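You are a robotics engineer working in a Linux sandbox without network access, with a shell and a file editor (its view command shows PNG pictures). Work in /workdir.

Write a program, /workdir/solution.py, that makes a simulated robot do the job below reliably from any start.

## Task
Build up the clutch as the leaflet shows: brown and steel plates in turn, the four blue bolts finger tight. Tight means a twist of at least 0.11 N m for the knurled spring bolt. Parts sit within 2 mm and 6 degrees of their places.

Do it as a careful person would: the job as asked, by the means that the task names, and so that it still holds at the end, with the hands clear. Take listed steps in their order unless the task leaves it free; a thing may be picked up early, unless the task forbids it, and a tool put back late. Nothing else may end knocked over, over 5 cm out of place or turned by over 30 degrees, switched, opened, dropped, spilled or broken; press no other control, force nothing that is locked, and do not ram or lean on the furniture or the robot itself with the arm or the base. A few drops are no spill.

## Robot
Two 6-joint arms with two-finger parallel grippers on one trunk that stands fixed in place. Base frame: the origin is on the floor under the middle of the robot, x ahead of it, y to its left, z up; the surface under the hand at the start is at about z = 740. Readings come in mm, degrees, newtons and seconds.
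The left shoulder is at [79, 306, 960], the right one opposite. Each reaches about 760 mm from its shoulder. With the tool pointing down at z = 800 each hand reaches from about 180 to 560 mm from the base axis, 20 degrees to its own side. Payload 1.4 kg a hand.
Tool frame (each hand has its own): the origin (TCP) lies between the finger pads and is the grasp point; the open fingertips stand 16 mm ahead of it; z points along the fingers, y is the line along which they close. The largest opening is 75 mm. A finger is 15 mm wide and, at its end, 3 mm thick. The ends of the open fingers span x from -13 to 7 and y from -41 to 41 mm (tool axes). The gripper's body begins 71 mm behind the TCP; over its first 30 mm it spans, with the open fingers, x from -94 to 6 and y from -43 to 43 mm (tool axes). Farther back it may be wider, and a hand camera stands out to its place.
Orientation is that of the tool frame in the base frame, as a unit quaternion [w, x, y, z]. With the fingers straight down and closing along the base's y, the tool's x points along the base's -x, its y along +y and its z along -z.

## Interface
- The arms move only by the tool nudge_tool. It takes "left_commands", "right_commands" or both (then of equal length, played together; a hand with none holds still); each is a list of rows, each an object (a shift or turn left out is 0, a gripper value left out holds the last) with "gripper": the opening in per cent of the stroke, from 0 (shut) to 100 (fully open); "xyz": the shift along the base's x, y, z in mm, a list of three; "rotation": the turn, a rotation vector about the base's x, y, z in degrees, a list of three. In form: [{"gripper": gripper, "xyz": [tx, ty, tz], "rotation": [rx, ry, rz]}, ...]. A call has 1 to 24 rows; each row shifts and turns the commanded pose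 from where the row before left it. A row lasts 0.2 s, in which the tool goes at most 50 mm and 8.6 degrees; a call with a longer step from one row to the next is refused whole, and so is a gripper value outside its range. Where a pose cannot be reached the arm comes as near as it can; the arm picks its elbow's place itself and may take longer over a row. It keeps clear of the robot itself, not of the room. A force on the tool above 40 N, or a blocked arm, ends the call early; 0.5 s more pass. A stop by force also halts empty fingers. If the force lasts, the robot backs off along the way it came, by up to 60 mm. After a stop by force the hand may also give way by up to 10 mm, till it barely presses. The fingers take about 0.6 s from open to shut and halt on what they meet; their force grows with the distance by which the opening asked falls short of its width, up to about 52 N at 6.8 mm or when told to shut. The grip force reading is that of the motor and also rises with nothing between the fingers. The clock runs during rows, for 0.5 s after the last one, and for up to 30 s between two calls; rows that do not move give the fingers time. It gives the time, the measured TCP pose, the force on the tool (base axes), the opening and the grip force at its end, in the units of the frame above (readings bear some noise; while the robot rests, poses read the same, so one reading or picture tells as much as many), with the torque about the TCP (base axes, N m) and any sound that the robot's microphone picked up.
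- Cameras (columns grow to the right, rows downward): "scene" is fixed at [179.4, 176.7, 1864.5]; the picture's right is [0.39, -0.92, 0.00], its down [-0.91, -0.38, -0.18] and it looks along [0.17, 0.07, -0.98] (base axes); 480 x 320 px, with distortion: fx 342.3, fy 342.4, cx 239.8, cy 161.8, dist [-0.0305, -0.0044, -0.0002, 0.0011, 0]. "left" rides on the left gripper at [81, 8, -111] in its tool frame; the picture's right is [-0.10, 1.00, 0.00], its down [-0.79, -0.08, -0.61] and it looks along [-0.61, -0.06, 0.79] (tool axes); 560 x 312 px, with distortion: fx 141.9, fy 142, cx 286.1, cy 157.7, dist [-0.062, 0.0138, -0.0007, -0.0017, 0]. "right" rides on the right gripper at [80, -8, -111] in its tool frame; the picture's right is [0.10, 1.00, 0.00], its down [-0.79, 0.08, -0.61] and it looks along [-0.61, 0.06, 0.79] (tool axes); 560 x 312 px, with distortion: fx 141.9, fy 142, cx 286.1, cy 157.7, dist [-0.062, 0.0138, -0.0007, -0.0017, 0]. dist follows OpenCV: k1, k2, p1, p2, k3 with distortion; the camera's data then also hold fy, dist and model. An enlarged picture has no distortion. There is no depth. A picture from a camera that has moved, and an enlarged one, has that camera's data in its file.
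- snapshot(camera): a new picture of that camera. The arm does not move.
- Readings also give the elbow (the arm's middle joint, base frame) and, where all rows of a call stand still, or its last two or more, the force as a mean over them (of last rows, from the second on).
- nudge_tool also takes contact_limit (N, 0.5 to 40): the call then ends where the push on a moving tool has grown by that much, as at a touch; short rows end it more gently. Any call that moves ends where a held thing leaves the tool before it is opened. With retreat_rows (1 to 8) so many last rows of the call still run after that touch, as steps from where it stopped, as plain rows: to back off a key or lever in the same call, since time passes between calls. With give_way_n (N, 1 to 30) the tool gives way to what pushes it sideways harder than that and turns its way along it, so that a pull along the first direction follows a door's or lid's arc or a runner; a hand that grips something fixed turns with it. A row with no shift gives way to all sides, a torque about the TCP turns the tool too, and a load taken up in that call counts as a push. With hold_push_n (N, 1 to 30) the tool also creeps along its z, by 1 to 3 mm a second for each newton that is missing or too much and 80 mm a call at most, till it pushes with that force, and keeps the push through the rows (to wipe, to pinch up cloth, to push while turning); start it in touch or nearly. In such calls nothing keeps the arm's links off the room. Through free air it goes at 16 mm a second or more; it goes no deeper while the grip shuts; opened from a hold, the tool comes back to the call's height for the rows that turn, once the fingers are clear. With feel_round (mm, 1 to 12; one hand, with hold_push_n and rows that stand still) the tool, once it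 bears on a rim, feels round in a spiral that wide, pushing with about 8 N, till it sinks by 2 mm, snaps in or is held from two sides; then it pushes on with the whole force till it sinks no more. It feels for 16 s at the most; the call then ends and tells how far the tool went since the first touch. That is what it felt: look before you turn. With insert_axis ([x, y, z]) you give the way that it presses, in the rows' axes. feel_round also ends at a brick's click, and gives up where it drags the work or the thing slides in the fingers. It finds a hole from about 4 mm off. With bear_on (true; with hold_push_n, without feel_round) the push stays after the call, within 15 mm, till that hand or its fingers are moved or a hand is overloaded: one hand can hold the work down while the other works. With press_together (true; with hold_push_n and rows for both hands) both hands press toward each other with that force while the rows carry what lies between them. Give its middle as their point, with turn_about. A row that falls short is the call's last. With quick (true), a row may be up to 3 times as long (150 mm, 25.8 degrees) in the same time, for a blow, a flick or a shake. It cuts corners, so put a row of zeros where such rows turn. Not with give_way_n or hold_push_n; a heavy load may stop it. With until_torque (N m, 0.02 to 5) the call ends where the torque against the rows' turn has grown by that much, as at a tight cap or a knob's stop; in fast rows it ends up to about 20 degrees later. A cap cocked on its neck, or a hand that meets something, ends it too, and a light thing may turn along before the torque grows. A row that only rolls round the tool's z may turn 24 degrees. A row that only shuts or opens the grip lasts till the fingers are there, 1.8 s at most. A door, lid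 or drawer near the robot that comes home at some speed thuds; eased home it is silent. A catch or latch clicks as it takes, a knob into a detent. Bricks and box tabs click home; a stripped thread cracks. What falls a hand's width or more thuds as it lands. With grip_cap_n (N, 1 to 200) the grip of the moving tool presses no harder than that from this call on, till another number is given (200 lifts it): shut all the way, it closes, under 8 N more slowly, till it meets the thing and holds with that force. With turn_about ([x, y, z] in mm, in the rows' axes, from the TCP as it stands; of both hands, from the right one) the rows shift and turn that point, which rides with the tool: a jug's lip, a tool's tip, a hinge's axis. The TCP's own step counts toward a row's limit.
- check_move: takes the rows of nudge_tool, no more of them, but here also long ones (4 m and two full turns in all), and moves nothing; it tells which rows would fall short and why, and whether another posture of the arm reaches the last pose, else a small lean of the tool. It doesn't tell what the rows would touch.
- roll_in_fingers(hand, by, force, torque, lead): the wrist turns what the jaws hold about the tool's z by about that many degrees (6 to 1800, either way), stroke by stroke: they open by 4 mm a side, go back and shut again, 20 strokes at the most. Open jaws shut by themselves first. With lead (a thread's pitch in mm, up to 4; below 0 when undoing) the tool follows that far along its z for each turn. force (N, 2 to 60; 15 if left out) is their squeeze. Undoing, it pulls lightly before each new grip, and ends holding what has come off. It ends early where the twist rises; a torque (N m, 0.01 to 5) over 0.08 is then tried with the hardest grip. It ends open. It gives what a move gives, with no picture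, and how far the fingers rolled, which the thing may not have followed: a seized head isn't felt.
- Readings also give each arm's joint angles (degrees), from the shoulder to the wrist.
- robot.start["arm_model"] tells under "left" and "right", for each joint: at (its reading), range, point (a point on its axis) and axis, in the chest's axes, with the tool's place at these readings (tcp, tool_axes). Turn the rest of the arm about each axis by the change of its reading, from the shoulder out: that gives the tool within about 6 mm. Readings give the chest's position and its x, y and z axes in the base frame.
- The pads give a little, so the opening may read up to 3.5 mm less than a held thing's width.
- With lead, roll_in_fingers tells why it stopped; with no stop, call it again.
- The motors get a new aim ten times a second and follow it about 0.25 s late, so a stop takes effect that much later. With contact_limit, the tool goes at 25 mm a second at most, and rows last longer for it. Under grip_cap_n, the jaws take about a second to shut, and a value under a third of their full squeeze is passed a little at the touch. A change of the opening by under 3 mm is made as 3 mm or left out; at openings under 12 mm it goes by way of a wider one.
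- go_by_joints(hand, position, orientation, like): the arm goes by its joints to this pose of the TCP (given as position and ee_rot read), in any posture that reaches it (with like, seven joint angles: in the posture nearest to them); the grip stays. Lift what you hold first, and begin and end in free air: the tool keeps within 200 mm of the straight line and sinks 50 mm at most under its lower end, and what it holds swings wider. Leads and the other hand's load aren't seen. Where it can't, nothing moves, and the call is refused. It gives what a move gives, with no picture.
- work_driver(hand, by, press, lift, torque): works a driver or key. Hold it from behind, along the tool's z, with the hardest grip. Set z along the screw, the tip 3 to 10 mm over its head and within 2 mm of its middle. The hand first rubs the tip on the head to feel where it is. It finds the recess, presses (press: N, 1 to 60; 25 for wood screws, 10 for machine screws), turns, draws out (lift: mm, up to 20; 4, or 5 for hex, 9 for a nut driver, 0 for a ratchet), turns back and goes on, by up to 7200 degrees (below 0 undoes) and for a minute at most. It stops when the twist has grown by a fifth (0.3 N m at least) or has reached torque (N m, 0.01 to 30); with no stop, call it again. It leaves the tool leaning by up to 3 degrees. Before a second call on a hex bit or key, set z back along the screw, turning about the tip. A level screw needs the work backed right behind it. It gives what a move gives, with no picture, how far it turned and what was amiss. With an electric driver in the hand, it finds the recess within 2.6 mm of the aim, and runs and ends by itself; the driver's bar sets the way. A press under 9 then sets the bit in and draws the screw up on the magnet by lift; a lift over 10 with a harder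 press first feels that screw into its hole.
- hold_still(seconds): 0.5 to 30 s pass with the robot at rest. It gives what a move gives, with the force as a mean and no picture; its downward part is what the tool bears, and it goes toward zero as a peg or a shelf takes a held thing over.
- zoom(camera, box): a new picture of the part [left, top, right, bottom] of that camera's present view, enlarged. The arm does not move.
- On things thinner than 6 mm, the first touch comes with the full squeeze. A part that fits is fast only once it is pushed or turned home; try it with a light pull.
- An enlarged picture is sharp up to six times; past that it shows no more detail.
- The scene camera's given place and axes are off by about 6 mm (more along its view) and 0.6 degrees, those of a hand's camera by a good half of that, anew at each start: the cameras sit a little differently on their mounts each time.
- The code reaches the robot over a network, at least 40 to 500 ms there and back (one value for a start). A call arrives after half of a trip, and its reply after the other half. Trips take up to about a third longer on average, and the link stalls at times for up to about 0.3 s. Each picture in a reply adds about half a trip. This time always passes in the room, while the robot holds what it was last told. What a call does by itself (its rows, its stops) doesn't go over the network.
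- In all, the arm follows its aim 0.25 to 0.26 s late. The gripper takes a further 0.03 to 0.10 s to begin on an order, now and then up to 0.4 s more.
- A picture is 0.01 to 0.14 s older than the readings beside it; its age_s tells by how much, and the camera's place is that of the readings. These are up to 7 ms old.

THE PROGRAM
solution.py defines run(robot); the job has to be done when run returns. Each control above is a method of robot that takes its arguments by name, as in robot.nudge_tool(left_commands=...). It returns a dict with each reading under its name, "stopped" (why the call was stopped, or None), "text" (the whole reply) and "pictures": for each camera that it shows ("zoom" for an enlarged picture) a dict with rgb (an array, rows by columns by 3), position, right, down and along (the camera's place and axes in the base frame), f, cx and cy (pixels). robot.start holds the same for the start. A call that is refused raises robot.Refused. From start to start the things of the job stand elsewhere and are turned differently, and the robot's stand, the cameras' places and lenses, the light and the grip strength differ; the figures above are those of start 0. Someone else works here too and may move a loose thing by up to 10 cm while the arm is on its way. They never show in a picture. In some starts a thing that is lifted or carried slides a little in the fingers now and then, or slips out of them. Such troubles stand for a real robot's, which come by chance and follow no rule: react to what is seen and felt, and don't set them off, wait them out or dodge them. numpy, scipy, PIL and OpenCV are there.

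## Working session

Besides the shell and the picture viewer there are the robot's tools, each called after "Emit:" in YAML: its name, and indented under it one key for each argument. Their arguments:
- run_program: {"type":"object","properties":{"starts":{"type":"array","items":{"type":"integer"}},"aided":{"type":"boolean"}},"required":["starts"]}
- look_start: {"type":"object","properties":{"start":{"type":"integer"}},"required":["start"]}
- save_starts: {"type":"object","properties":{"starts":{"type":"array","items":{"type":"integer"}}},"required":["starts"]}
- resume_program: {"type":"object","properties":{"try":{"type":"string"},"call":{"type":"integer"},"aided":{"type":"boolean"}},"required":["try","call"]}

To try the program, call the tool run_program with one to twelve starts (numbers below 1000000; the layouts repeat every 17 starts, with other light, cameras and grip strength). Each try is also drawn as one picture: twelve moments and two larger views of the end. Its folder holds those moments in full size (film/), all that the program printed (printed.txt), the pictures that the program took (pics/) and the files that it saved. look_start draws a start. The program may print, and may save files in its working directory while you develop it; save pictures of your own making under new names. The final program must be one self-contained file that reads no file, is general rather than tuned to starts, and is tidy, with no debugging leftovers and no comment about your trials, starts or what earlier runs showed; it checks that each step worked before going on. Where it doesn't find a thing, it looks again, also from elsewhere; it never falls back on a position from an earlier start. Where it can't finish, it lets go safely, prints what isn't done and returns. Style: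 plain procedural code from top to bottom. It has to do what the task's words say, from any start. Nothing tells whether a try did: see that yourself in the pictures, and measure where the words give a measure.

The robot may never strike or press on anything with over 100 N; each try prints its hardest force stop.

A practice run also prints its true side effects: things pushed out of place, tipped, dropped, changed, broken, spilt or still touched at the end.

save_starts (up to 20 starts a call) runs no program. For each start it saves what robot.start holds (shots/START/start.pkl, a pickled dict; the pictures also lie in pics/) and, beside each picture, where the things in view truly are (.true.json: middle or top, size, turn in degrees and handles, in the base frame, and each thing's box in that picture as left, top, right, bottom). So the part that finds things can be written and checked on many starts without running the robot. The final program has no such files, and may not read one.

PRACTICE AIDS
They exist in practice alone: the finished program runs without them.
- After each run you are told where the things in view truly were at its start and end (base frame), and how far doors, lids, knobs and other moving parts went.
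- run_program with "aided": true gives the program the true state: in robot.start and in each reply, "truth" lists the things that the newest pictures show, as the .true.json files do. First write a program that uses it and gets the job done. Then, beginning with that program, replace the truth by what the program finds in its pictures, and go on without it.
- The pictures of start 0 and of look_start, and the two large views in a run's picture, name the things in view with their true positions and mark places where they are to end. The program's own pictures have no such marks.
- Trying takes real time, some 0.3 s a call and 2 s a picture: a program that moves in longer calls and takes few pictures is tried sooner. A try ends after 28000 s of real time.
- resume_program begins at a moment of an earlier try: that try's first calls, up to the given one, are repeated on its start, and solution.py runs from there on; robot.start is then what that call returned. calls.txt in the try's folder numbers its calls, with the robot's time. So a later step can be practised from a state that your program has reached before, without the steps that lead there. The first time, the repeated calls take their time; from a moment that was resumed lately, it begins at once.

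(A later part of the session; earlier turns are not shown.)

```bash
cd /workdir; cat src/g_find.py src/i_bolts.py src/j_main.py src/z_dev.py
```

```text
# ---------------------------------------------------------------- finding things on the table

def spots_round(middle, radius):
    """A grid of points that covers a disc of the table, as far as the arms can work there."""
    steps = np.arange(-radius, radius + 1, 16.0)
    spots = np.array([[x, y, 0] for x in steps for y in steps if np.hypot(x, y) <= radius]) + [middle[0], middle[1], TABLE]
    return spots[(spots[:, 0] > 150) & (spots[:, 0] < 820)]


def cells_of(spots, eye, fineness):
    """Splits the spots till each group looks small from the eye; gives each group's middle and half width."""
    low, high = spots.min(0), spots.max(0)
    middle, half = (low + high) / 2, (high - low).max() / 2 + 8
    if half < max(9.0, fineness * np.linalg.norm(eye - middle)):
        return [(middle, half)]
    side = spots[:, np.argmax(high - low)] < middle[np.argmax(high - low)]
    return cells_of(spots[side], eye, fineness) + cells_of(spots[~side], eye, fineness)


def proposals(view, kind, shift, spots):
    """Poses near the spots where the picture looks like the kind; the likeliest first."""
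    eye, big = view["camera"][:3, 3], kind["radius"] > 30
    detail = 1.0 if big else 0.5
    spots = spots[in_picture(view, project(view, apply(shift, spots)))] + [0, 0, kind["rest"]]
    found = []
    for middle, half in cells_of(spots, apply(inv(shift), eye), 0.065 if big else 0.12) if len(spots) else []:
        T = shift @ frame(middle)
        patch = close_up(view, apply(T, [0, 0, kind["top"] / 2]), 1.4 * half + kind["radius"] + kind["top"] / 2 + 5, detail)
        for likeness, pose in shifted_poses(patch, kind["rough"](apply(inv(T), eye)), T, 1.4 * half / detail, 4, 1.5):
            point, origin = apply(inv(T), [pose[:3, 3], eye])
            point = origin + (point - origin) * origin[2] / (origin[2] - point[2])
            if np.abs(point).max() < half + 6 and likeness > 0.08:
                found.append((likeness, T @ frame(point)))
    poses = []
    for _, T in sorted(found, key=lambda pair: -pair[0]):
        if all(np.linalg.norm((T - other)[:3, 3]) > min(kind["radius"], 30) + 4 for other in poses):
            poses.append(T)
    return poses


def right_metal(view, kind, T):
    """The bearing and the washer are alike but for the bearing's brass."""
    if "brass" not in kind:
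        return True
    points = outline(T, 9.5, kind["top"], kind["top"])
    red, green, blue = sample(view["image"], project(view, points[~view["hidden"](points)])[None])[0].mean(0)
    return kind["brass"] == (red + green - 2 * blue > 0.2 * (red + green + blue))


def examine(view, kind, guess):
    """The pose of a kind that may stand near the guess, and the share of its outline that shows there."""
    distance = np.linalg.norm((guess - view["camera"])[:3, 3])
    patch = close_up(view, apply(guess, [0, 0, kind["top"] / 2]), kind["radius"] + kind["top"] / 2 + 14, max(0.3, distance / view["f"]))
    T, share = search(patch, kind["shape"], guess, (8, 8, 5, 1.5, 1.5, 10), 4, kind["yaws"], 0.88)
    shown = edges_in_view(view, T, visible(view, kind["shape"], T))[0]
    whole = len(shown) > 0.4 * len(kind["shape"](apply(inv(T), view["camera"][:3, 3])))
    return T, share if whole and right_metal(patch, kind, T) else 0.0


def wanted(bot, name):
    """How many of a kind should still stand on the table."""
    return 1 if "width" not in KINDS[name] else sum(step[0] == name for step in bot["steps"])


def find(bot, camera, view, names, spots):
    """The things of these kinds that the picture shows near the spots, as (name, pose) in the frame of the readings."""
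    shift, things = bot["shift"][camera], []
    for name in names:
        kind, fits = KINDS[name], []
        for guess in proposals(view, kind, shift, spots)[:wanted(bot, name) + 4] if wanted(bot, name) else []:
            built_in = any(np.linalg.norm((shift @ place - guess)[:2, 3]) < 60 for place in bot["places"]["basket"])
            if name == "basket" or not built_in:
                fits.append(examine(view, kind, guess))
        count = 0
        for pose, share in sorted(fits, key=lambda fit: -fit[1]):
            alone = all(np.linalg.norm((pose - T)[:2, 3]) > 12 or other == "green tray" for other, T in things)
            if share > kind["sure"] and alone and count < wanted(bot, name):
                things.append((name, pose))
                count += 1
        say('  find', camera, name, count, [round(fit[1], 2) for fit in fits])
    return things


def note(bot, name, place):
    """Keeps a thing's place, in place of an older one near it; the one nearest to the builder comes first."""
    others = [T for T in bot["places"][name] if np.linalg.norm((T - place)[:2, 3]) > max(14, KINDS[name]["radius"])]
    places = (others + [place])[-wanted(bot, name):]
    bot["places"][name] = sorted(places, key=lambda T: np.linalg.norm(T[:3, 3] - shoulder(BUILDER)))


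def forget(bot, name, place):
    bot["places"][name] = sorted(bot["places"][name], key=lambda T: np.linalg.norm((T - place)[:2, 3]))[1:]


def survey(bot, camera, names, spots):
    """Notes where the camera finds things of these kinds."""
    view = panorama(bot, camera, apply(bot["shift"][camera], np.vstack([spots, spots + [0, 0, 60]])))
    for name, pose in find(bot, camera, view, names, spots) if view else []:
        place = inv(bot["shift"][camera]) @ pose
        note(bot, name, flat(*place[:2, 3], TABLE + KINDS[name]["rest"], yaw_of(place)))
        say('  noted', name, place[:3, 3], yaw_of(place), tilt_of(place))


def see_landmark(bot, hand, name, radius, more=np.zeros((0, 3))):
    """Looks at the basket or the green tray, to learn how this hand now sees the room.  Gives the picture, or None."""
    if not bot["places"][name]:
        return None
    place = bot["places"][name][0]
    guess = bot["shift"][hand] @ place
    if name == "basket":
        shape, points = lambda eye: basket_shape(eye, bot["solids"]), outline(guess, 62 + radius, 48, 72)
    else:
        shape, points = green_tray_shape, apply(guess, [[x * (70 + radius), y * (110 + radius), 6] for x in (-1, 0, 1) for y in (-1, 0, 1)])
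    view = look(bot, hand, np.vstack([points, more]))
    view["hidden"] = covering(bot, hand, with_basket=name != "basket")
    pose, share = search(view, shape, guess, (8, 8, 8, 3, 3, 3), radius, (0,) if radius < 20 else (0, -5, 5), 0.75 if name == "basket" else 0.85)
    draw(view, shape, pose, share, name)
    say('   ' + name, share, log6(inv(guess) @ pose) if radius > 12 or share < 0.6 else '')
    if share < 0.55:
        return None
    bot["shift"][hand] = pose @ inv(place)
    return {**view, "hidden": covering(bot, hand)}


def watch_from(bot, hand, point):
    """Brings the hand's camera to where it looks down on a point of the table."""
    park(bot, HELPER if hand == BUILDER else BUILDER)
    heading = np.clip(bearing_of(point, shoulder(hand)), -45, 45)
    distance = np.linalg.norm(point[:2] - shoulder(hand)[:2])
    lean = np.clip((distance - 330) / 8, 0, 25)
    reach = np.clip(distance - 40 - 1.5 * lean, 300, 510)
    travel(bot, hand, frame(shoulder(hand) + polar(reach, heading, -30), tool_rotation(heading, lean)), 0)


def survey_table(bot, name):
    """Looks for the large things, with the scene camera and then with the hands, till one of this kind is found."""
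    spots = spots_round((480, 0), 800)
    for hand in SIDE:
        park(bot, hand)
    for camera, point in [("scene", None), (BUILDER, (450, 200)), (BUILDER, (400, 520)), (HELPER, (450, -100)), (BUILDER, (550, 50))]:
        names = [other for other in KINDS if other not in SMALL_PARTS and len(bot["places"][other]) < wanted(bot, other)]
        if camera in SIDE:
            watch_from(bot, camera, np.array(point, float))
            see_landmark(bot, camera, "basket", 45)
        survey(bot, camera, names, spots if point is None else spots_round(point, 330))
        if bot["places"][name]:
            return


def survey_tray(bot, name):
    """Looks for the small parts on and round the green tray, from one side after another, till one of this kind is found."""
    middle = locate(bot, "green tray")[:2, 3]
    for hand, aside in [(BUILDER, (0, 0)), (BUILDER, (60, 130)), (BUILDER, (90, -130)), (HELPER, (90, -100)), (BUILDER, (200, 0))]:
        watch_from(bot, hand, middle + aside)
        if not see_landmark(bot, hand, "green tray", 45):
            see_landmark(bot, hand, "basket", 45)
        survey(bot, hand, SMALL_PARTS, spots_round(middle + np.array([40, 0]), 290 if any(aside) else 230))
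        if bot["places"][name]:
            return


def locate(bot, name):
    """The place of the nearest thing of this kind."""
    if not bot["places"][name]:
        (survey_tray if name in SMALL_PARTS else survey_table)(bot, name)
    if not bot["places"][name]:
        raise RuntimeError(f"no {name} is to be seen")
    return bot["places"][name][0]


# ---------------------------------------------------------------- turning the bolts

BOSS_TOP = 69.0
LEAST_TWIST = 0.11


def bolt_height(bot, post, guess):
    """The height of the bolt's head over the table, from a picture; None if it doesn't stand in the post."""
    view = see_landmark(bot, BUILDER, "basket", 10, outline(bot["shift"][BUILDER] @ post, 12, BOLT_TIGHT, guess + 14))
    if view is None:
        return None
    axis = bot["shift"][BUILDER] @ post
    view["hidden"] = covering(bot, BUILDER, with_held=False)
    pose, share = max([refit(view, bolt_shape, axis @ flat(0, 0, guess + more), (0.15, 0.15, 3, 0.1, 0.1, 1), first=(6, 5)) for more in (0, -2, 2)],
                      key=lambda fit: fit[1])
    draw(view, bolt_shape, pose, share, 'bolt')
    say('   bolt', share, log6(inv(axis) @ pose))
    return (inv(axis) @ pose)[2, 3] if share > 0.5 else None


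def finger_height(head):
    """The fingertips stay over the spring and the pressure plate's boss."""
    return max(head + 2.5, BOSS_TOP + 2.0)


def plan_stroke(bot, post):
    """Tool poses along the longest easy clockwise stroke round the post, with the fingertips at its foot's level."""
    grip = {"tip": 0.0, "touch": 3.5, "offset": 0.0}
    axis = bot["shift"][BUILDER] @ post
    toward = bearing_of(axis[:3, 3], shoulder(BUILDER)) - yaw_of(axis)
    options = []
    for lean in range(12, 53, 4):
        ends = []
        for way in (1, -1):
            for swing in range(0, 76, 5):
                T = axis @ flat(0, 0, 80) @ grasp_pose(grip, toward + way * swing, lean)
                if joint_margin(BUILDER, T) < 7 or apply(T, CAMERA_BODY)[0] < TRUNK_FRONT:
                    break
            ends.append(swing - 5)
        options.append((sum(ends) - lean, lean, ends))
    _, lean, (before, after) = max(options)
    if before + after < 20:
        raise RuntimeError("the bolt is out of reach")
    say('stroke', lean, before, after)
    headings = np.linspace(toward + before, toward - after, int(np.ceil((before + after) / 36)) + 1)
    return [post @ grasp_pose(grip, heading, lean) for heading in headings], before + after


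def twist_on(bot, post):
    """The torque with which the bolt bears against the hand, about the post."""
    axis, reply = bot["shift"][BUILDER] @ post, bot["reply"]
    lever = (bot["pose"][BUILDER] - axis)[:3, 3] / 1000
    return float((np.array(reply[BUILDER + "_moment"]) + np.cross(lever, reply[BUILDER + "_wrist_force"])) @ axis[:3, 2])


def tighten(bot, spot, head):
    """Turns the bolt that stands in a post, stroke by stroke, till it is down and the fingers feel it tight."""
    post, width = locate(bot, "basket") @ flat(*spot, 0), KINDS["bolt"]["width"]
    stroke, angle = plan_stroke(bot, post)
    hand, wide = BUILDER, width + 13

    # Over the head, learn how the readings err along the stroke.
    shifts = []
    for pose in stroke[::-1]:
        goal = bot["shift"][hand] @ raised(pose, head + 19)
        if shifts:
            move(bot, hand, [(goal, 12)], rest=2)
        else:
            travel(bot, hand, goal, wide)
        if not see_landmark(bot, hand, "basket", 15):
            raise RuntimeError("the basket is lost from sight")
        shifts.insert(0, bot["shift"][hand])

    def sight():
        if not see_landmark(bot, hand, "basket", 8):
            raise RuntimeError("the basket is lost from sight")
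        return {"goal": bot["shift"][hand] @ raised(stroke[0], finger_height(head)), "up": bot["shift"][hand][:3, 2], "point": [0, 0, FINGER_END]}

    steer(bot, hand, sight, 0.0, 13.0, 1.6, (-1.0, 1.5))
    lead, twists, firm = np.zeros(3), [], 0
    for count in range(int(360 * 14 / angle)):
        shifts[0] = bot["shift"][hand]
        path = [shift @ raised(pose, finger_height(head)) for shift, pose in zip(shifts, stroke)]
        down = head > BOLT_TIGHT + 3
        send(bot, hand, [grip_row(width - 3.2)] + rows_through(bot["pose"][hand], [(raised(T, -1.2 * down), 12) for T in path[1:]]) + [STILL] * 3)
        twists.append(twist_on(bot, post))
        gripped = bot["opening"][hand] > width - 2.6
        say('  stroke', count, 'head', head, 'twist', twists[-1], bot['reply']['left_moment'], bot['reply']['left_wrist_force'], bot['opening'][hand], bot['reply']['left_finger_force'], (bot['pose'][hand] - path[-1])[:3, 3], np.linalg.norm(difference(bot['pose'][hand], path[-1])[1]))
        firm = firm + 1 if gripped and len(twists) > 3 and twists[-1] - np.percentile(twists, 30) > 1.5 * LEAST_TWIST else 0
        back = [(T, 12) for T in path[-2:0:-1]] + [(frame(lead) @ path[0], 12)]
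        send(bot, hand, [grip_row(wide)] + rows_through(bot["pose"][hand], back) + [STILL])
        head = max(BOLT_TIGHT, head - angle / 360)
        if count % 3 == 2 or firm or not gripped:
            seen = bolt_height(bot, post, head)
            if seen is None:
                raise RuntimeError("the bolt is lost from sight")
            head = (head + 2 * seen) / 3
        if firm >= 3 and head < BOLT_TIGHT + 1:
            lift(bot, hand, 45, bot["shift"][hand][:3, 2])
            return
        aside, above, _ = miss_of(bot, hand, {"goal": bot["shift"][hand] @ raised(stroke[0], finger_height(head)), "up": np.array([0, 0, 1.0]), "point": [0, 0, FINGER_END]})
        say('     back', rot(2, -heading_of(path[0])) @ aside, above, lead)
        lead = np.clip(lead - 0.6 * (aside + [0, 0, above]), -10, 10)
        if np.linalg.norm(aside) > 3 or not -2 < above < 2.5:
            steer(bot, hand, sight, 0.0, 0.0, 2.2, (-1.5, 2.0), 3.0)
    raise RuntimeError("the bolt doesn't get tight")


# ---------------------------------------------------------------- the job

def fetch(bot, name, target):
    """Takes the next part of this kind into the builder's hand."""
    part, place = KINDS[name], locate(bot, name)
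    if name == "steel plate" and bot["rails"] is None:
        bot["rails"] = place[:2, 3]
    source = source_site(bot, BUILDER, part, bot["shift"][BUILDER] @ place)
    near = bot["rails"] is not None and np.linalg.norm(place[:2, 3] - bot["rails"]) < 40
    if not near and np.linalg.norm(place[:2, 3] - shoulder(BUILDER)[:2]) > (635 if name != "brown plate" else 700):
        place = relay(bot, name, place)
    park(bot, HELPER)
    pick(bot, BUILDER, name, place, target)


def recover(bot):
    """After a failed attempt: lifts the hands clear."""
    for hand in SIDE:
        for _ in range(3):
            try:
                if bot["pose"][hand][2, 3] < CARRY_HEIGHT + 10:
                    lift(bot, hand, CARRY_HEIGHT + 25 - bot["pose"][hand][2, 3])
                break
            except RuntimeError as trouble:
                print(trouble)
                say('TROUBLE in recover', trouble)


def attempt_step(bot, name, spot, height, state):
    part = KINDS[name]
    target = basket_target(bot, part, spot)
    if not state["set"]:
        if bot["held"][HELPER]:
            set_down(bot, HELPER, bot["held"][HELPER]["source"])
        if not bot["held"][BUILDER]:
            fetch(bot, name, target)
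        set_part(bot, BUILDER, target)
        state["set"] = True
    if name == "bolt":
        head = bolt_height(bot, locate(bot, "basket") @ flat(*spot, 0), state.get("head", BOLT_LOOSE))
        if head is None:
            raise RuntimeError("the bolt doesn't stand in its post")
        tighten(bot, spot, head)
    if not sits(bot, name, spot, height):
        say('NOT SEATED', name)


def run(robot):
    bot = connect(robot)
    for hand in SIDE:
        calibrate_mount(bot, hand)
    build(bot)


def build(bot):
    while bot["steps"]:
        name, spot, height = bot["steps"][0]
        state = {"set": False}
        for attempt in range(5):
            try:
                attempt_step(bot, name, spot, height, state)
                break
            except RuntimeError as trouble:
                print(trouble)
                say('TROUBLE', name, trouble)
                if bot["fallen"]:
                    fallen_hook(bot)
                recover(bot)
        else:
            say('GAVE UP', name)
            break
        bot["solids"] += [(spot, inner, outer, low + height, high + height) for _, inner, outer, low, high in KINDS[name]["solids"]]
        bot["steps"].pop(0)
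        done_hook(bot, name, spot)
    for hand in SIDE:
        park(bot, hand)


# ---- development hooks (not part of the final program)
import time, pickle, traceback
DEV = {'n': 0, 't0': time.time(), 'calls': 0, 't': 0.0}
def say(*a):
    print('[%4d c%d]' % (DEV['t'], DEV['calls']), *[np.round(x, 2).tolist() if isinstance(x, (np.ndarray, float)) else x for x in a], file=open('log.txt', 'a'))
def draw(view, shape, T, share, label):
    if 'im' not in view['slopes']: view['slopes']['im'] = [cv2.resize(np.clip(view['image'], 0, 255).astype(np.uint8)[:, :, ::-1], None, fx=1.5, fy=1.5, interpolation=cv2.INTER_CUBIC), 0]
    im = view['slopes']['im']; E, px, n = edges_in_view(view, T, visible(view, shape, T))
    if len(E):
        off, st = match_edges(view, px, n, E[:, 6:], 2)
        for u, o, s in zip(px, off, st):
            cv2.circle(im[0], tuple(np.round(((u + .5) * 1.5 - .5) * 8).astype(int)), 6, (0, 255, 0) if s > 0 and abs(o) < 1 else (0, 0, 255), -1, cv2.LINE_AA, 3)
    im[1] += 1
    cv2.putText(im[0], '%s %.2f' % (label, share), (4, 18 * im[1]), 0, .5, (0, 255, 255), 1)
    cv2.imwrite('v%04d.jpg' % DEV['calls'], im[0], [1, 80])
_enlarged = enlarged
def enlarged(bot, camera, low, high):
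    v = _enlarged(bot, camera, low, high); h = bot['held'].get(camera); DEV['n'] += 1
    pickle.dump(dict(n=DEV['n'], call=DEV['calls'], hand=camera, camera=v['camera'], pose=bot['pose'][camera], mount=bot['mount'][camera], opening=bot['opening'].get(camera, 0), shift=bot['shift'][camera],
                     places={k: bot['places'][k] for k in ('basket', 'green tray')}, solids=bot['solids'], held=h and {k: h[k] for k in h if k != 'part'}, name=h and h['name'], step=len(STEPS) - len(bot['steps'])), open('views.pkl', 'ab'))
    return v
class Spy:
    def __init__(self, robot): self.r = robot; self.start = robot.start; self.Refused = robot.Refused
    def __getattr__(self, k):
        f = getattr(self.r, k)
        def g(**a):
            DEV['calls'] += 1; r = f(**a); DEV['t'] = r.get('t', DEV['t'])
            if r.get('stopped'): say('STOP', r['stopped'], r.get('left_wrist_force'), r.get('right_wrist_force'))
            for l in r.get('text', '').split('\n'):
                if 'sound' in l or 'short' in l: say('TEXT', l[:200])
            return r
        return g
_connect = connect
def connect(robot): return _connect(Spy(robot))
def true_things(bot, camera='left'):
    t = bot['robot'].snapshot(camera=camera).get('truth') or []; return t['things'] if isinstance(t, dict) else t
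WORD = {'pressure plate': 'red pres', 'push rod': 'rod', 'needle bearing': 'bearing', 'spring': 'clutch spring', 'brown plate': 'brown', 'steel plate': 'steel'}
def keep(bot):
    pickle.dump({k: v for k, v in bot.items() if k not in ('robot', 'reply', 'held')}, open('bot%d.pkl' % DEV['calls'], 'wb'))
def done_hook(bot, name, spot):
    t = true_things(bot) if 'truth' in bot['robot'].start else []; b = [x for x in t if 'basket' in x['name']]
    if b:
        c = b[0]['centre']; t = [x for x in t if WORD.get(name, name) in x['name'] and np.hypot(x['centre'][0] - c[0], x['centre'][1] - c[1]) < 70]
        say('TRUE', name, c[:2], b[0]['yaw'], [(x['centre'][0] - c[0], x['centre'][1] - c[1], x['foot_top_z'], x['tilt']) for x in t])
    say('DONE', len(STEPS) - len(bot['steps']), name, 'real %d cpu %d' % (time.time() - DEV['t0'], time.process_time())); keep(bot)
def fallen_hook(bot):
    name, point = bot['fallen']; keep(bot)
    say('FALLEN', name, point, [(x['centre'], x['foot_top_z'], x['tilt']) for x in true_things(bot) if WORD.get(name, name) in x['name']]); bot['fallen'] = None
def resume(robot, path):
    bot = pickle.load(open(path, 'rb')); bot['robot'] = Spy(robot); bot['held'] = dict.fromkeys(SIDE)
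    take_reading(bot, bot['robot'].hold_still(seconds=0.5)); return bot
_run = run
def run(robot):
    try: _run(robot)
    except Exception: say('CRASH', traceback.format_exc()); raise
```

```bash
cd /workdir; cat src/h_handle.py
```

```text
# ---------------------------------------------------------------- choosing a grip
# A site is where a part is taken or set: the part's pose there, the things round it, and how wide the fingers open.

CAMERA_BODY = np.array([89.0, 0.0, -122.0])
TRUNK_FRONT = 195.0
OUT_OF_REACH = 500.0


def grasp_pose(part, heading, lean, side=1):
    """The tool's pose in the part's frame, with the middle of the pads' level chord on the part."""
    R = tool_rotation(heading, lean)
    outward, up = R.T @ polar(1, heading), R[2]
    corner = np.array([FINGER_FRONT, 0, FINGER_END])
    back = np.c_[[FINGER_FRONT] + FINGER_BACK[::-1], np.zeros(6), [FINGER_END] + FINGER_DEPTHS[::-1]] - corner
    rise = part["touch"] - part["tip"]
    middle = (np.interp(rise, back @ up, back @ outward) - rise * np.tan(np.radians(lean))) / 2
    return frame(polar(side * part["offset"], heading + 90, part["tip"]) - R @ (corner + middle * outward), R)


def solid_points(T, solids):
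    """Points on a thing's tubes."""
    points = [polar(outer, a, z) + [*centre, 0] for centre, _, outer, low, high in solids
              for a in np.arange(0, 360, max(5, 170 / outer)) for z in np.arange(high, low, -6)]
    return apply(T, np.reshape(points, (-1, 3)))


def obstacles_round(bot, hand, pose, things=()):
    """Points on the basket, the green tray's rim and the given things, apart from what stands at the pose."""
    shift = bot["shift"][hand]
    points = [solid_points(shift @ T, bot["solids"] + KINDS["basket"]["solids"][:1]) for T in bot["places"]["basket"]]
    points += [apply(shift @ T, tray_outline(67, 107, 12, 12, ANY, np.zeros(3))[:, :3]) for T in bot["places"]["green tray"]]
    points += [solid_points(T, KINDS[name]["solids"]) for name, T in things if np.linalg.norm((T - pose)[:2, 3]) > 8]
    points = np.vstack(points + [np.zeros((0, 3))])
    return points[np.linalg.norm(points - pose[:3, 3], axis=1) < 190]


def reach_cost(hand, T):
    """How awkward a tool pose is, counting the lift from it."""
    if abs(wrap(heading_of(T) - bearing_of(T[:3, 3], shoulder(hand)))) > 95:
        return np.inf
    if min(joint_margin(hand, T), joint_margin(hand, raised(T, max(30.0, CARRY_HEIGHT + 25 - T[2, 3])))) < 4:
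        return np.inf
    q = inverse(hand, T)
    return 0.5 * abs(q[5]) + abs(q[4] - 90) + 10 * max(0.0, TRUNK_FRONT - apply(T, CAMERA_BODY)[0]) + 4 * max(0.0, 70 - q[2])


def site_cost(hand, T, site):
    """How awkward a tool pose is at a site, with how near the fingers and the camera come to other things."""
    cost = reach_cost(hand, T)
    if cost > OUT_OF_REACH or apply(inv(site["shift"]) @ T, CAMERA_BODY)[2] < TABLE + 35:
        return np.inf
    points = apply(inv(T), site["obstacles"])
    clearance = np.linalg.norm(points - CAMERA_BODY, axis=1).min(initial=99) - 18
    points = points[in_fingers(points, site["opening"], 5)]
    cost += sum(more for margin, more in ((0.5, 150), (2, 40), (3.5, 20), (5, 10)) if clearance < margin or in_fingers(points, site["opening"], margin).any())
    return cost + 8 * max(0.0, abs(wrap(heading_of(inv(site["shift"]) @ T), 180)) - 25) if site["rails"] else cost


def turn_costs(hand, site, grasp, step):
    return {turn: site_cost(hand, site["pose"] @ flat(0, 0, 0, turn) @ grasp, site) for turn in range(0, 360, step)}


def source_site(bot, hand, part, pose, things=()):
    """Plates lie on rails that run away from the robot, so the fingers have to close across them."""
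    return {"pose": pose, "obstacles": obstacles_round(bot, hand, pose, things), "opening": part["width"] + part["gap"],
            "rails": part["offset"] > 0, "shift": bot["shift"][hand]}


def target_site(bot, hand, part, target):
    pose = bot["shift"][hand] @ target["place"] @ flat(0, 0, -max(0, target["need"]) - target["extra"])
    obstacles = np.zeros((0, 3)) if part["offset"] else obstacles_round(bot, hand, pose)
    return {"pose": pose, "obstacles": obstacles, "opening": part["width"] + 3, "rails": target["rails"], "shift": bot["shift"][hand]}


def plan_grasp(hand, part, source, target):
    """The easiest grip with which the hand can take the part at one site and set it at another, or None."""
    first, step = part["headings"]
    plans = []
    for lean in range(8, 53, 4):
        for side in (1, -1) if part["offset"] else (1,):
            taking, setting = [turn_costs(hand, site, grasp_pose(part, first, lean, side), step) for site in (source, target)]
            for turn, cost in taking.items():
                cost += min(setting[other % 360] for other in range(turn, turn + 360, part["period"] or step))
                plans.append((cost + lean, lean, side, first + turn))
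    cost, lean, side, heading = min(plans)
    if cost > OUT_OF_REACH:
        return None
    return {"cost": cost, "lean": lean, "grasp": grasp_pose(part, heading, lean, side), "pivot": polar(side * part["offset"], heading + 90, part["touch"])}


# ---------------------------------------------------------------- steering by pictures
# A sighting is the tool's goal as the newest picture shows it, the way up from there, and the point of the tool that counts.

def miss_of(bot, hand, seen):
    """How far the hand is from a sighted goal: sideways (a vector), above it, and turned."""
    here = bot["pose"][hand]
    miss = apply(here, seen["point"]) - apply(seen["goal"], seen["point"])
    above = float(miss @ seen["up"])
    return miss - above * seen["up"], above, float(np.linalg.norm(difference(here, seen["goal"])[1]))


def way_again(bot, hand, seen, height, clear):
    """Legs that rise to `clear` over the goal and come down to `height` over it.  Small misses are partly chance,
    so they are only partly made up for."""
    here, up = bot["pose"][hand], seen["up"]
    aside, above, turn = miss_of(bot, hand, seen)
    R = seen["goal"][:3, :3] if turn > 1.2 else here[:3, :3]
    point = apply(here, seen["point"])
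    for miss in (aside, (above - height) * up):
        point = point - miss * np.clip(0.4 + np.linalg.norm(miss) / 6, 0.55, 1.0)
    legs = [(raised(here, clear - above, up), 12)] if clear - above > 2 else []
    return legs + way_down(hand, frame(point - R @ seen["point"], R), max(clear - height, 13.0), up)


def steer(bot, hand, sight, height, clear, tolerance, heights, angle=2.0):
    """Comes down again and again till a picture shows the hand at `height` over the goal.  Gives that sighting."""
    pressed = 0.0
    for attempt in range(12):
        seen = sight()
        aside, above, turn = miss_of(bot, hand, seen)
        say('   steer', height, 'aside', rot(2, -heading_of(seen['goal'])) @ aside, 'above', above, 'turn', turn, 'pressed', pressed)
        slack = 1 + 0.15 * max(0, attempt - 3)
        if np.linalg.norm(aside) < tolerance * slack and heights[0] * slack < above - height < heights[1] * slack and turn < angle * slack:
            return seen
        if pressed > 6 and above - height < 12:
            raise RuntimeError("the hand comes down on something")
        far = np.linalg.norm(aside) > 6 or turn > 5
        legs = way_again(bot, hand, seen, max(height, clear) if far else height, clear)
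        move(bot, hand, legs)
        short = (bot["pose"][hand] - legs[-1][0])[:3, 3] @ seen["up"]
        pressed = pressed + min(short, 4.0) if short > 1.5 else 0.0
    raise RuntimeError("the hand doesn't settle at its goal")


# ---------------------------------------------------------------- picking

def part_outline(part, pose, extra=0.0):
    return outline(pose, part["radius"] + extra, part["low"] - extra / 2, part["top"] + extra / 2)


def play_in_fingers(part, pose, pivot):
    """Information matrix of a gripped part's pose: it mostly pivots between the pads or slides along its axis."""
    pads = inv(pose) @ frame(apply(pose, pivot))
    moves = np.array([log6(pads @ exp6(0.01 * unit) @ inv(pads)) / 0.01 for unit in np.eye(6)]).T
    loose = part["loose"]
    spread = moves @ np.diag(np.array([loose, 0.3, loose, 3 * loose, part["pitch"], 3 * loose]) ** 2) @ moves.T
    return np.linalg.inv(spread + np.diag([0, 0, 0.7 ** 2, 0, 0, 2.0 ** 2]))


def check_held(bot, hand, view=None):
    """Finds how the held part sits in the fingers."""
    held, tool = bot["held"][hand], bot["pose"][hand]
    shape, guess = held["part"]["bare"], tool @ held["pose"]
    view = view or look(bot, hand, part_outline(held["part"], guess, 5))
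    view = {**view, "hidden": covering(bot, hand, with_held=False)}
    starts = [guess] + [T for _, T in shifted_poses(view, visible(view, shape, guess), guess, 25)]
    pose, share = max([refit(view, shape, T, held["play"], tool @ held["taken"], (9, 6)) for T in starts], key=lambda fit: fit[1])
    draw(view, shape, pose, share, held["name"])
    if share > 0.3:
        held["pose"] = inv(tool) @ pose
    say('   held', share, log6(inv(held['taken']) @ held['pose']), bot['opening'][hand])


def landmark_for(bot, place):
    """The basket or the green tray, whichever stands nearer to a place."""
    names = [name for name in ("basket", "green tray") if bot["places"][name]]
    return min(names, key=lambda name: np.linalg.norm((bot["places"][name][0] - place)[:2, 3]))


def look_round(bot, hand, name, place):
    """From over a noted place: the part's pose, the things round it, and whether the picture told how the table lies."""
    small = name in SMALL_PARTS
    level = bool(see_landmark(bot, hand, "green tray", 30)) if small else False
    guess = bot["shift"][hand] @ place
    view = look(bot, hand, part_outline(KINDS[name], guess, 50 if small else 40))
    things = find(bot, hand, view, SMALL_PARTS if small else [name], spots_round(place[:2, 3], 56 if small else 48))
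    poses = sorted([T for other, T in things if other == name], key=lambda T: np.linalg.norm((T - guess)[:2, 3]))
    if not poses:
        forget(bot, name, place)
        raise RuntimeError(f"the {name} is no longer where it stood")
    say('found', name, log6(inv(guess) @ poses[0]), len(things), level)
    return poses[0], things, level


def pick(bot, hand, name, place, target):
    """Takes the part at a place with a grip that suits the target, and lifts it."""
    part = KINDS[name]
    clear = part["top"] - part["tip"] + 5
    pose, level = bot["shift"][hand] @ place, False
    things = [(other, bot["shift"][hand] @ T) for other in SMALL_PARTS for T in bot["places"][other]]
    for turn in range(3):
        plan = plan_grasp(hand, part, source_site(bot, hand, part, pose, things), target_site(bot, hand, part, target))
        if plan is None:
            note(bot, name, inv(bot["shift"][hand]) @ pose)
            raise RuntimeError(f"the {name} is out of the {hand} hand's reach")
        say('plan', hand, name, plan['lean'], heading_of(pose @ plan['grasp']), plan['cost'])
        hover = raised(pose @ plan["grasp"], clear + 40)
        if turn == 2 or (turn == 1 and np.linalg.norm(difference(bot["pose"][hand], hover)[1]) < 15):
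            break
        travel(bot, hand, hover, part["width"] + part["gap"])
        pose, things, level = look_round(bot, hand, name, inv(bot["shift"][hand]) @ pose)
    upright = bot["shift"][hand][:3, :3] if level else pose[:3, :3]
    if np.linalg.norm((bot["pose"][hand] - hover)[:2, 3]) > 12:
        travel(bot, hand, hover)
    move(bot, hand, way_down(hand, raised(pose @ plan["grasp"], clear + 3), 13))

    def sight():
        nonlocal pose
        view = look(bot, hand, part_outline(part, pose, 7))
        expected = frame(pose[:3, 3], upright @ rot(2, yaw_of(frame(R=upright.T) @ pose)))
        tilt = 0.15 if level and name == "bolt" else 0.6 if level else 1.5
        pose, share = search(view, part["shape"], pose, (5, 5, 5, tilt, tilt, 3), 7, enough=0.9, expected=expected)
        draw(view, part["shape"], pose, share, name)
        say('   part', share, log6(inv(expected) @ pose))
        if share < 0.4:
            raise RuntimeError(f"the {name} is lost from sight")
        return {"goal": pose @ plan["grasp"], "up": pose[:3, 2], "point": [0, 0, FINGER_END]}

    seen = steer(bot, hand, sight, 0.0, clear, 1.6, (-1.5, 1.2))
    taken, source = inv(bot["pose"][hand]) @ pose, inv(bot["shift"][hand]) @ pose
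    send(bot, hand, [grip_row(0)])
    say('grip', bot['opening'][hand], bot['reply'][hand + '_finger_force'], log6(plan['grasp'] @ taken))
    if not -5 < bot["opening"][hand] - part["width"] < 2:
        send(bot, hand, [grip_row(part["width"] + part["gap"])])
        raise RuntimeError(f"the fingers missed the {name}")
    forget(bot, name, source)
    taken = frame([0, -apply(taken, plan["pivot"])[1], 0]) @ taken
    bot["held"][hand] = {"name": name, "part": part, "pose": taken, "taken": taken, "play": play_in_fingers(part, taken, plan["pivot"]),
                         "source": flat(*source[:2, 3], TABLE + part["rest"], yaw_of(source))}
    lift(bot, hand, 40, seen["up"])
    check_held(bot, hand)


# ---------------------------------------------------------------- setting parts down
# A target is the place where a part first meets its guide or its ground, the landmark to steer by, and how far to go on.

def basket_target(bot, part, spot):
    return {"place": locate(bot, "basket") @ flat(*spot, part["mouth"]), "landmark": "basket", "need": part["need"], "extra": part["extra"],
            "tolerance": part["tolerance"], "rails": False}


def table_target(bot, part, place):
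    return {"place": place, "landmark": landmark_for(bot, place), "need": -5.0, "extra": 2.5, "tolerance": 2.5, "rails": part["offset"] > 0}


def see_target(bot, hand, target, radius=7):
    held = bot["held"][hand]
    near = np.linalg.norm((bot["places"][target["landmark"]][0] - target["place"])[:2, 3]) < 60
    more = part_outline(held["part"], bot["pose"][hand] @ held["pose"], 3) if near else np.zeros((0, 3))
    view = see_landmark(bot, hand, target["landmark"], radius, more) or see_landmark(bot, hand, target["landmark"], radius + 35, more)
    if view is None:
        raise RuntimeError(f"the {target['landmark']} is lost from sight")
    return view if near else None


def aim_at(bot, hand, target, offset=0.0):
    """The sighting that has the held part at the target, `offset` farther from the hand."""
    held, place = bot["held"][hand], bot["shift"][hand] @ target["place"]
    goal = place @ flat(0, 0, 0, held["turn"]) @ inv(held["pose"])
    return {"goal": frame(polar(offset, heading_of(goal))) @ goal, "up": place[:3, 2], "point": apply(held["pose"], [0, 0, held["part"]["low"]])}


def lower_in(bot, hand, target):
    """Lowers the held part step by step from where it hovers.  Tells whether it went in, and where the hand was last sent."""
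    seen, need = aim_at(bot, hand, target), target["need"]
    sent, aimed = bot["pose"][hand], miss_of(bot, hand, seen)[1]
    step = aimed + np.clip(need + 3, 0, 2.5)
    while True:
        lower = raised(sent, -step, seen["up"])
        move(bot, hand, [(lower, 2.5)], origin=sent)
        sent, aimed = lower, aimed - step
        see_target(bot, hand, target)
        aside, above, turn = miss_of(bot, hand, aim_at(bot, hand, target))
        say('   lower', aimed, 'aside', rot(2, -heading_of(seen['goal'])) @ aside, 'above', above, 'turn', turn, bot['reply'][hand + '_wrist_force'])
        if above < -need or above - aimed > (3.5 if above > -1 else 7.0):
            return above < -need, sent
        step = np.clip(need + aimed + 1, 3, max(3, 3 - aimed))


def bring(bot, hand, target):
    """Brings the held part into its guide.  A picture tells distance worst, so new tries go a little nearer or farther.
    Gives where the hand was last sent."""
    held = bot["held"][hand]
    part = held["part"]
    costs = turn_costs(hand, target_site(bot, hand, part, target), inv(held["pose"]), part["period"] or 5)
    held["turn"] = min(costs, key=costs.get)
    over = max(0, TABLE + POST_TOP - target["place"][2, 3] - part["low"]) + 25
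    say('bring', hand, held['name'], held['turn'], costs[held['turn']], inverse(hand, aim_at(bot, hand, target)['goal']))
    travel(bot, hand, raised(aim_at(bot, hand, target)["goal"], over))
    see_target(bot, hand, target, 30)
    check_held(bot, hand)
    goal = aim_at(bot, hand, target)["goal"]
    move(bot, hand, [(raised(goal, over - 5), 12)] + way_down(hand, raised(goal, 12), 13))
    for offset in (-0.2, -0.9, 0.7, 0.0, -1.7, 1.5, -0.5, 0.5, -2.5, 2.3):
        def sight():
            check_held(bot, hand, see_target(bot, hand, target))
            return aim_at(bot, hand, target, offset)

        seen = steer(bot, hand, sight, 3.5, 12.0, target["tolerance"], (-2.5, 2.5), 1.5)
        again = way_again(bot, hand, seen, 3.5, 12.0)
        entered, sent = lower_in(bot, hand, target)
        if entered:
            return sent
        move(bot, hand, again, origin=sent)
    raise RuntimeError(f"the {held['name']} doesn't go in")


def set_part(bot, hand, target):
    """Sets the held part at the target, lets go and lifts the hand off it."""
    part = bot["held"][hand]["part"]
    sent = bring(bot, hand, target)
    up = bot["shift"][hand][:3, 2]
    if target["extra"]:
        lower = raised(sent, -target["extra"], up)
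        move(bot, hand, [(lower, 2.5)], origin=sent)
        sent = lower
    bot["held"][hand] = None
    send(bot, hand, [grip_row(part["width"] + 3), STILL])
    lift(bot, hand, 55, up, sent)


def set_down(bot, hand, place):
    name = bot["held"][hand]["name"]
    set_part(bot, hand, table_target(bot, KINDS[name], place))
    note(bot, name, place)


def relay(bot, name, place):
    """The other hand brings a part that lies too far to the rails from which the first steel plate came."""
    part = KINDS[name]
    if bot["rails"] is None:
        raise RuntimeError(f"there is no free place within reach for the {name}")
    on_rails = part["radius"] > 30
    free = flat(bot["rails"][0] - (0 if part["offset"] else 20), bot["rails"][1], TABLE + (11 if on_rails else 4), 0 if part["offset"] else 45)
    park(bot, BUILDER)
    pick(bot, HELPER, name, place, table_target(bot, part, free))
    set_down(bot, HELPER, free)
    park(bot, HELPER)
    return free


def sits(bot, name, spot, height):
    """Whether a picture shows the part level in the basket, at this spot and height."""
    part = KINDS[name]
    view = see_landmark(bot, BUILDER, "basket", 12, outline(bot["shift"][BUILDER] @ locate(bot, "basket"), 40, height, height + part["top"] + 3))
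    if view is None:
        return False
    place = bot["shift"][BUILDER] @ locate(bot, "basket") @ flat(*spot, height)
    fits = [refit(view, part["bare"], place @ flat(0, 0, 0, yaw), (0.7, 0.7, 1, 1, 1, 2), first=(5, 4)) for yaw in ((0,) if part["period"] else part["yaws"])]
    pose, share = max(fits, key=lambda fit: fit[1])
    off = inv(place) @ pose
    draw(view, part["bare"], pose, share, name)
    say('SEAT', name, share, log6(off))
    return share > part["sure"] - 0.12 and abs(off[2, 3]) < 1.7 and tilt_of(off) < 2.5 and right_metal(view, part, pose)
```

```bash
cd /workdir; cat /tmp/e4.py tools/fake.py tools/dev.py tools/replay.py tools/lg.sh; ls runs shots | head -80
```

```text
import sys; sys.path.insert(0,'/workdir/tools')
from fake import *
G=load_all(); globals().update(G)
for s in STARTS[int(sys.argv[1])::2]:
    bot,W,yaw=fake_bot(G,s,'scene'); bot.update(steps=list(STEPS),rails=None); t0=time.time()
    survey(bot,'scene',[n for n in KINDS if n not in SMALL_PARTS],spots_round((480,0),800)); t1=time.time(); n=bot['robot'].n
    out=[]
    bot['robot']=Fake('/workdir/runs/025_start%d'%s,'left'); B=bot['places']['basket'][0]
    view=panorama(bot,'left',spots_round(B[:2,3],300)); view['hidden']=covering(bot,'left',True,False)
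    T,share=search(close_up(view,apply(B,[0,0,50]),130,0.5),basket_shape,B,(20,20,20,5,5,5),45,(-5,0,5),0.75); bot['shift']['left']=T@inv(B); t2=time.time()
    survey(bot,'left',SMALL_PARTS,spots_round(bot['places']['green tray'][0][:2,3]+[40,0],230))
    print(s,n,'%.1f %.1f'%(t1-t0,time.time()-t2),'yaw %.1f'%wrap(yaw_of(B)-yaw,90),{k[:7]:[int(min(np.linalg.norm(T[:2,3]-w) for w in W[k])) for T in v] for k,v in bot['places'].items()})
import sys; sys.path.insert(0,'/workdir/tools')
from replay import *
def mosaic(path, scale=1.0):
    """all tiles on one pinhole canvas"""
    tiles=pickle.load(open(path,'rb')); f=np.median([t['f'] for t in tiles])*scale
    ims=[cv2.imdecode(t['png'],1) for t in tiles]; h,w=ims[0].shape[:2]
    lo=np.min([[-t['cx']/t['f'],-t['cy']/t['f']] for t in tiles],0); hi=np.max([[(w-t['cx'])/t['f'],(h-t['cy'])/t['f']] for t in tiles],0)
    W,H=((hi-lo)*f).astype(int); c=-lo*f
    out=np.zeros((H,W,3),np.uint8); mask=np.zeros((H,W),np.uint8)
    for t,im in zip(tiles,ims):
        s=f/t['f']; M=np.array([[s,0,c[0]-s*t['cx']],[0,s,c[1]-s*t['cy']]])
        o=cv2.warpAffine(im,M,(W,H),flags=cv2.INTER_CUBIC,borderMode=cv2.BORDER_REPLICATE); m=cv2.warpAffine(np.ones((h,w),np.uint8),M,(W,H),flags=cv2.INTER_NEAREST)>0
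        out[m]=o[m]; mask[m]=1
    return dict(rgb=out,mask=mask,f=f,cx=c[0],cy=c[1],**{k:tiles[0][k] for k in('position','right','down','along')},tiles=tiles,size=(w,h))

class Fake:
    """replays the 36 recorded tiles"""
    def __init__(s,folder,cam):
        s.tiles=pickle.load(open('%s/%s.pkl'%(folder,cam),'rb')); s.n=0
    def zoom(s,camera,box):
        s.n+=1; t=min(s.tiles,key=lambda t:np.abs(np.array(t['box'])-box).sum())
        return {'pictures':{'zoom':{**t,'rgb':cv2.imdecode(t['png'],1)}}}
def fake_bot(G,s,cam):
    folder='/workdir/runs/025_start%d'%s
    t,p=pickle.load(open(folder+'/truth.pkl','rb')); t=t['things'] if isinstance(t,dict) else t
    t2,p2,b=pickle.load(open(folder+'/hand.pkl','rb'))
    b.update(robot=Fake(folder,cam),places={n:[] for n in G['KINDS']},shift=dict.fromkeys(('scene','left','right'),np.eye(4))); b['pose']['scene']=cam_of(p); b['mount']['scene']=b['given mount']['scene']=np.eye(4)
    import json
    T={}
    for f in glob.glob('/workdir/shots/%d/pics/*.true.json'%s):
        u=json.load(open(f)); t=t+(u['things'] if isinstance(u,dict) else u)
    t=list({(x['name'],tuple(x['centre'][:2])):x for x in t}.values())
    c=lambda w:[np.array(x['centre'][:2]) for x in t if w in x['name'] and 'tray' not in x['name']]
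    P=c('pusher')[0]; u=(P-c('washer')[0])/2; v=np.array([u[1],-u[0]])/52
    W={'basket':c('basket'),'brown plate':c('brown'),'steel plate':c('steel'),'pressure plate':c('red pres'),'push rod':[P+u],'pusher':[P],'needle bearing':[P-u],'washer':[P-2*u],
       'spring':c('clutch spring'),'bolt':[P+u*(1-k)+44*v for k in range(4)],'green tray':[P-u/2+44*v]}
    if len(W['spring'])<4: W['spring'].append(P-2*u+88*v)
    return b,W,[x for x in t if 'basket' in x['name']][0]['yaw']+90
STARTS=(0,3,4,7,8,9,10,12,13,14,16)
import sys,pickle,numpy as np,cv2,glob,os
from scipy.spatial.transform import Rotation
def load_src(*names):
    g={}
    for n in names: exec(compile(open('/workdir/src/'+n+'.py').read(),n,'exec'),g)
    return g
def cam_of(p):
    T=np.eye(4); R=np.array([p['right'],p['down'],p['along']]).T
    T[:3,:3]=Rotation.from_matrix(R).as_matrix(); T[:3,3]=p['position']; return T
def rectify(p,T_obj_in_cam,z,half,res=0.2,c=(0,0)):
    a=np.arange(-half,half,res); X,Y=np.meshgrid(a+c[0],-a+c[1])
    P=np.stack([X,Y,X*0+z],-1)@T_obj_in_cam[:3,:3].T+T_obj_in_cam[:3,3]
    u=(P[...,0]/P[...,2]*p['f']+p['cx']).astype('f4'); v=(P[...,1]/P[...,2]*p['f']+p['cy']).astype('f4')
    return cv2.remap(np.ascontiguousarray(p['rgb'][:,:,::-1]),u,v,cv2.INTER_CUBIC)
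def grid(ims,cols,out):
    h=max(i.shape[0] for i in ims); w=max(i.shape[1] for i in ims); o=[]
    for i in ims:
        c=np.zeros((h,w,3),np.uint8); c[:i.shape[0],:i.shape[1]]=i; o.append(c)
    while len(o)%cols: o.append(o[0]*0)
    cv2.imwrite(out,np.vstack([np.hstack(o[i:i+cols]) for i in range(0,len(o),cols)]))
def overlay(G,p,T,edges,sc=2,reach=2,crop=None):
    v=G['make_view'](p); im=cv2.resize(np.ascontiguousarray(p['rgb'][:,:,::-1]),None,fx=sc,fy=sc,interpolation=cv2.INTER_CUBIC)
    keep,px,n=G['edges_in_view'](v,T,edges)
    if len(keep):
        off,st=G['match_edges'](v,px,n,edges[keep,6:],reach)
        for u,o,s in zip(px,off,st):
            c=(0,255,0) if s>0 and abs(o)<1 else (0,0,255)
            cv2.circle(im,tuple(np.round(((u+.5)*sc-.5)*8).astype(int)),8,c,-1,cv2.LINE_AA,3)
    return im
def calibrate(G,items,shape,D,free,reaches=(5,4,3,2,2,2),spread=(30,30,30,10,10,10),fixed_pose=None):
    """items: list of [views,T]; joint fit of dims and poses"""
    inv,apply,exp6=G['inv'],G['apply'],G['exp6']
    for reach in reaches:
        n=len(free); H=np.zeros((n+6*len(items),)*2); b=np.zeros(len(H)); rs=[]
        for i,it in enumerate(items):
            views,T=it[0],it[1]; eye=inv(T)[:3,3]; E=shape(eye,D)
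            dE=[]
            for k in free:
                for h in(1e-4,-1e-4,1e-6):
                    E2=shape(eye,{**D,k:D[k]+h})
                    if E2.shape==E.shape: dE.append((E2[:,:3]-E[:,:3])/h); break
                else: dE.append(E[:,:3]*0)
            for v in views:
                keep,px,nn=G['edges_in_view'](v,T,E)
                if len(keep)<3: continue
                rows,off,st=G['edge_equations']([v],T,E,reach)
                J=np.c_[np.array([(rows[:,:3]*d[keep]).sum(1) for d in dE]).reshape(n,len(keep)).T,rows]
                w=np.minimum(st/0.03,1)*np.maximum(0,1-(off/(max(1.3,reach*0.9)))**2)**2
                idx=list(range(n))+list(range(n+6*i,n+6*i+6))
                H[np.ix_(idx,idx)]+=J.T@(J*w[:,None]); b[idx]+=J.T@(w*off); rs+=list(np.where(st>0,off,9))
        H+=np.diag(np.r_[np.ones(n)*0.3,np.tile(1/np.array(spread,float)**2,len(items))])
        x=np.linalg.solve(H,b)
        for k,d in zip(free,x): D[k]+=d
        for i,it in enumerate(items): it[1]=it[1]@exp6(x[n+6*i:n+6*i+6])
    rs=np.array(rs); sd=np.sqrt(np.diag(np.linalg.inv(H)))[:n]*0.5
    print('inl %.2f rms %.2f'%((abs(rs)<1).mean(),rs[abs(rs)<1.5].std()),' '.join('%s=%.2f(%.2f)'%(k,D[k],s) for k,s in zip(free,sd)))
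def tool(d,h):
    q=d[h+'_ee_rot']; T=np.eye(4); T[:3,3]=d[h+'_position']; T[:3,:3]=Rotation.from_quat([q[1],q[2],q[3],q[0]]).as_matrix(); return T
np.set_printoptions(linewidth=200,suppress=True)
import sys,json,time; sys.path.insert(0,'/workdir/tools')
from dev import *
def load_all():
    G=load_src(*[os.path.basename(f)[:-3] for f in sorted(glob.glob('/workdir/src/[a-y]_*.py'))]); G['say']=G['draw']=lambda *a,**k:None; return G
def views(folder):
    f=open(folder+'/views.pkl','rb'); V=[]
    while True:
        try: V.append(pickle.load(f))
        except EOFError: break
    Z=sorted(glob.glob(folder+'/pics/*_zoom.png'),key=lambda p:int(os.path.basename(p).split('_')[0]))
    L={}
    for l in open(folder+'/log.txt'):
        try: c=int(l.split('c')[1].split(']')[0])
        except: continue
        L.setdefault(c,[]).append(l.split(']',1)[1].strip())
    for v in V:
        if v['n']<=len(Z): v['file']=Z[v['n']-1]
        v['log']=L.get(v['call'],[]); v['next']=L.get(v['call']+1,[]); v['folder']=folder
    return [v for v in V if 'file' in v]
def rebuild(G,v):
    p=json.load(open(v['file'][:-3]+'json')); p['rgb']=cv2.imread(v['file'])[:,:,::-1]
    hand=v['hand']; held=v['held'] and {**v['held'],'part':G['KINDS'][v['name']]}
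    bot={'mount':{hand:v['mount']},'pose':{hand:v['pose']},'opening':{hand:v['opening']},'held':{hand:held},'solids':v['solids']}
    bot.update({'shift':{hand:v['shift']},'places':v['places']} if 'shift' in v else {'shift':{hand:np.eye(4)},'places':{'basket':[v['basket']]}})
    view={'image':G['softened'](p['rgb']),'f':p['f'],'centre':np.array([p['cx'],p['cy']]),'camera':v['camera'],'slopes':{},'hidden':G['covering'](bot,hand)}
    return bot,view,p
def show(G,view,shape,T,label='',sc=1.5,im=None):
    E,px,n=G['edges_in_view'](view,T,G['visible'](view,shape,T))
    if im is None: im=cv2.resize(np.clip(view['image'],0,255).astype(np.uint8)[:,:,::-1],None,fx=sc,fy=sc,interpolation=cv2.INTER_CUBIC)
    if len(E):
        off,st=G['match_edges'](view,px,n,E[:,6:],2)
        for u,o,s in zip(px,off,st): cv2.circle(im,tuple(np.round(((u+.5)*sc-.5)*8).astype(int)),6,(0,255,0) if s>0 and abs(o)<1 else (0,0,255),-1,cv2.LINE_AA,3)
    cv2.putText(im,label,(4,16),0,.5,(0,255,255),1); return im
#!/bin/bash
# compact log: lg.sh folder [from] [to]
sed -e 's/, /,/g' -e 's/^\[ *\([0-9]*\) c\([0-9]*\)\]/\2/' -e 's/  */ /g' $1/log.txt | sed -n "${2:-1},${3:-\$}p" | cut -c1-${4:-170}
runs:
002_start1
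003_start7
004_start6
005_start6
006_start6
007_start6
008_start0
009_start2
010_start0
011_start0
011_start16
011_start4
012_start0
012_start4
012_start7
012_start9
013_start0
013_start4
013_start7
014_start7
015_start7
016_start0
016_start7
017_start0
017_start4
018_start0
019_start11
019_start14
019_start2
019_start4
019_start7
020_start0
020_start1
020_start16
020_start2
020_start4
020_start6
021_start1
021_start16
021_start4
021_start9
022_start0
022_start1
022_start16
022_start2
022_start4
022_start5
023_start0
023_start16
023_start2
024_start0
024_start16
024_start2
025_start0
025_start10
025_start12
025_start13
025_start14
025_start16
025_start3
025_start4
025_start7
025_start8
025_start9

shots:
0
1
10
11
12
13
14
15
16
2
3
4
5
```

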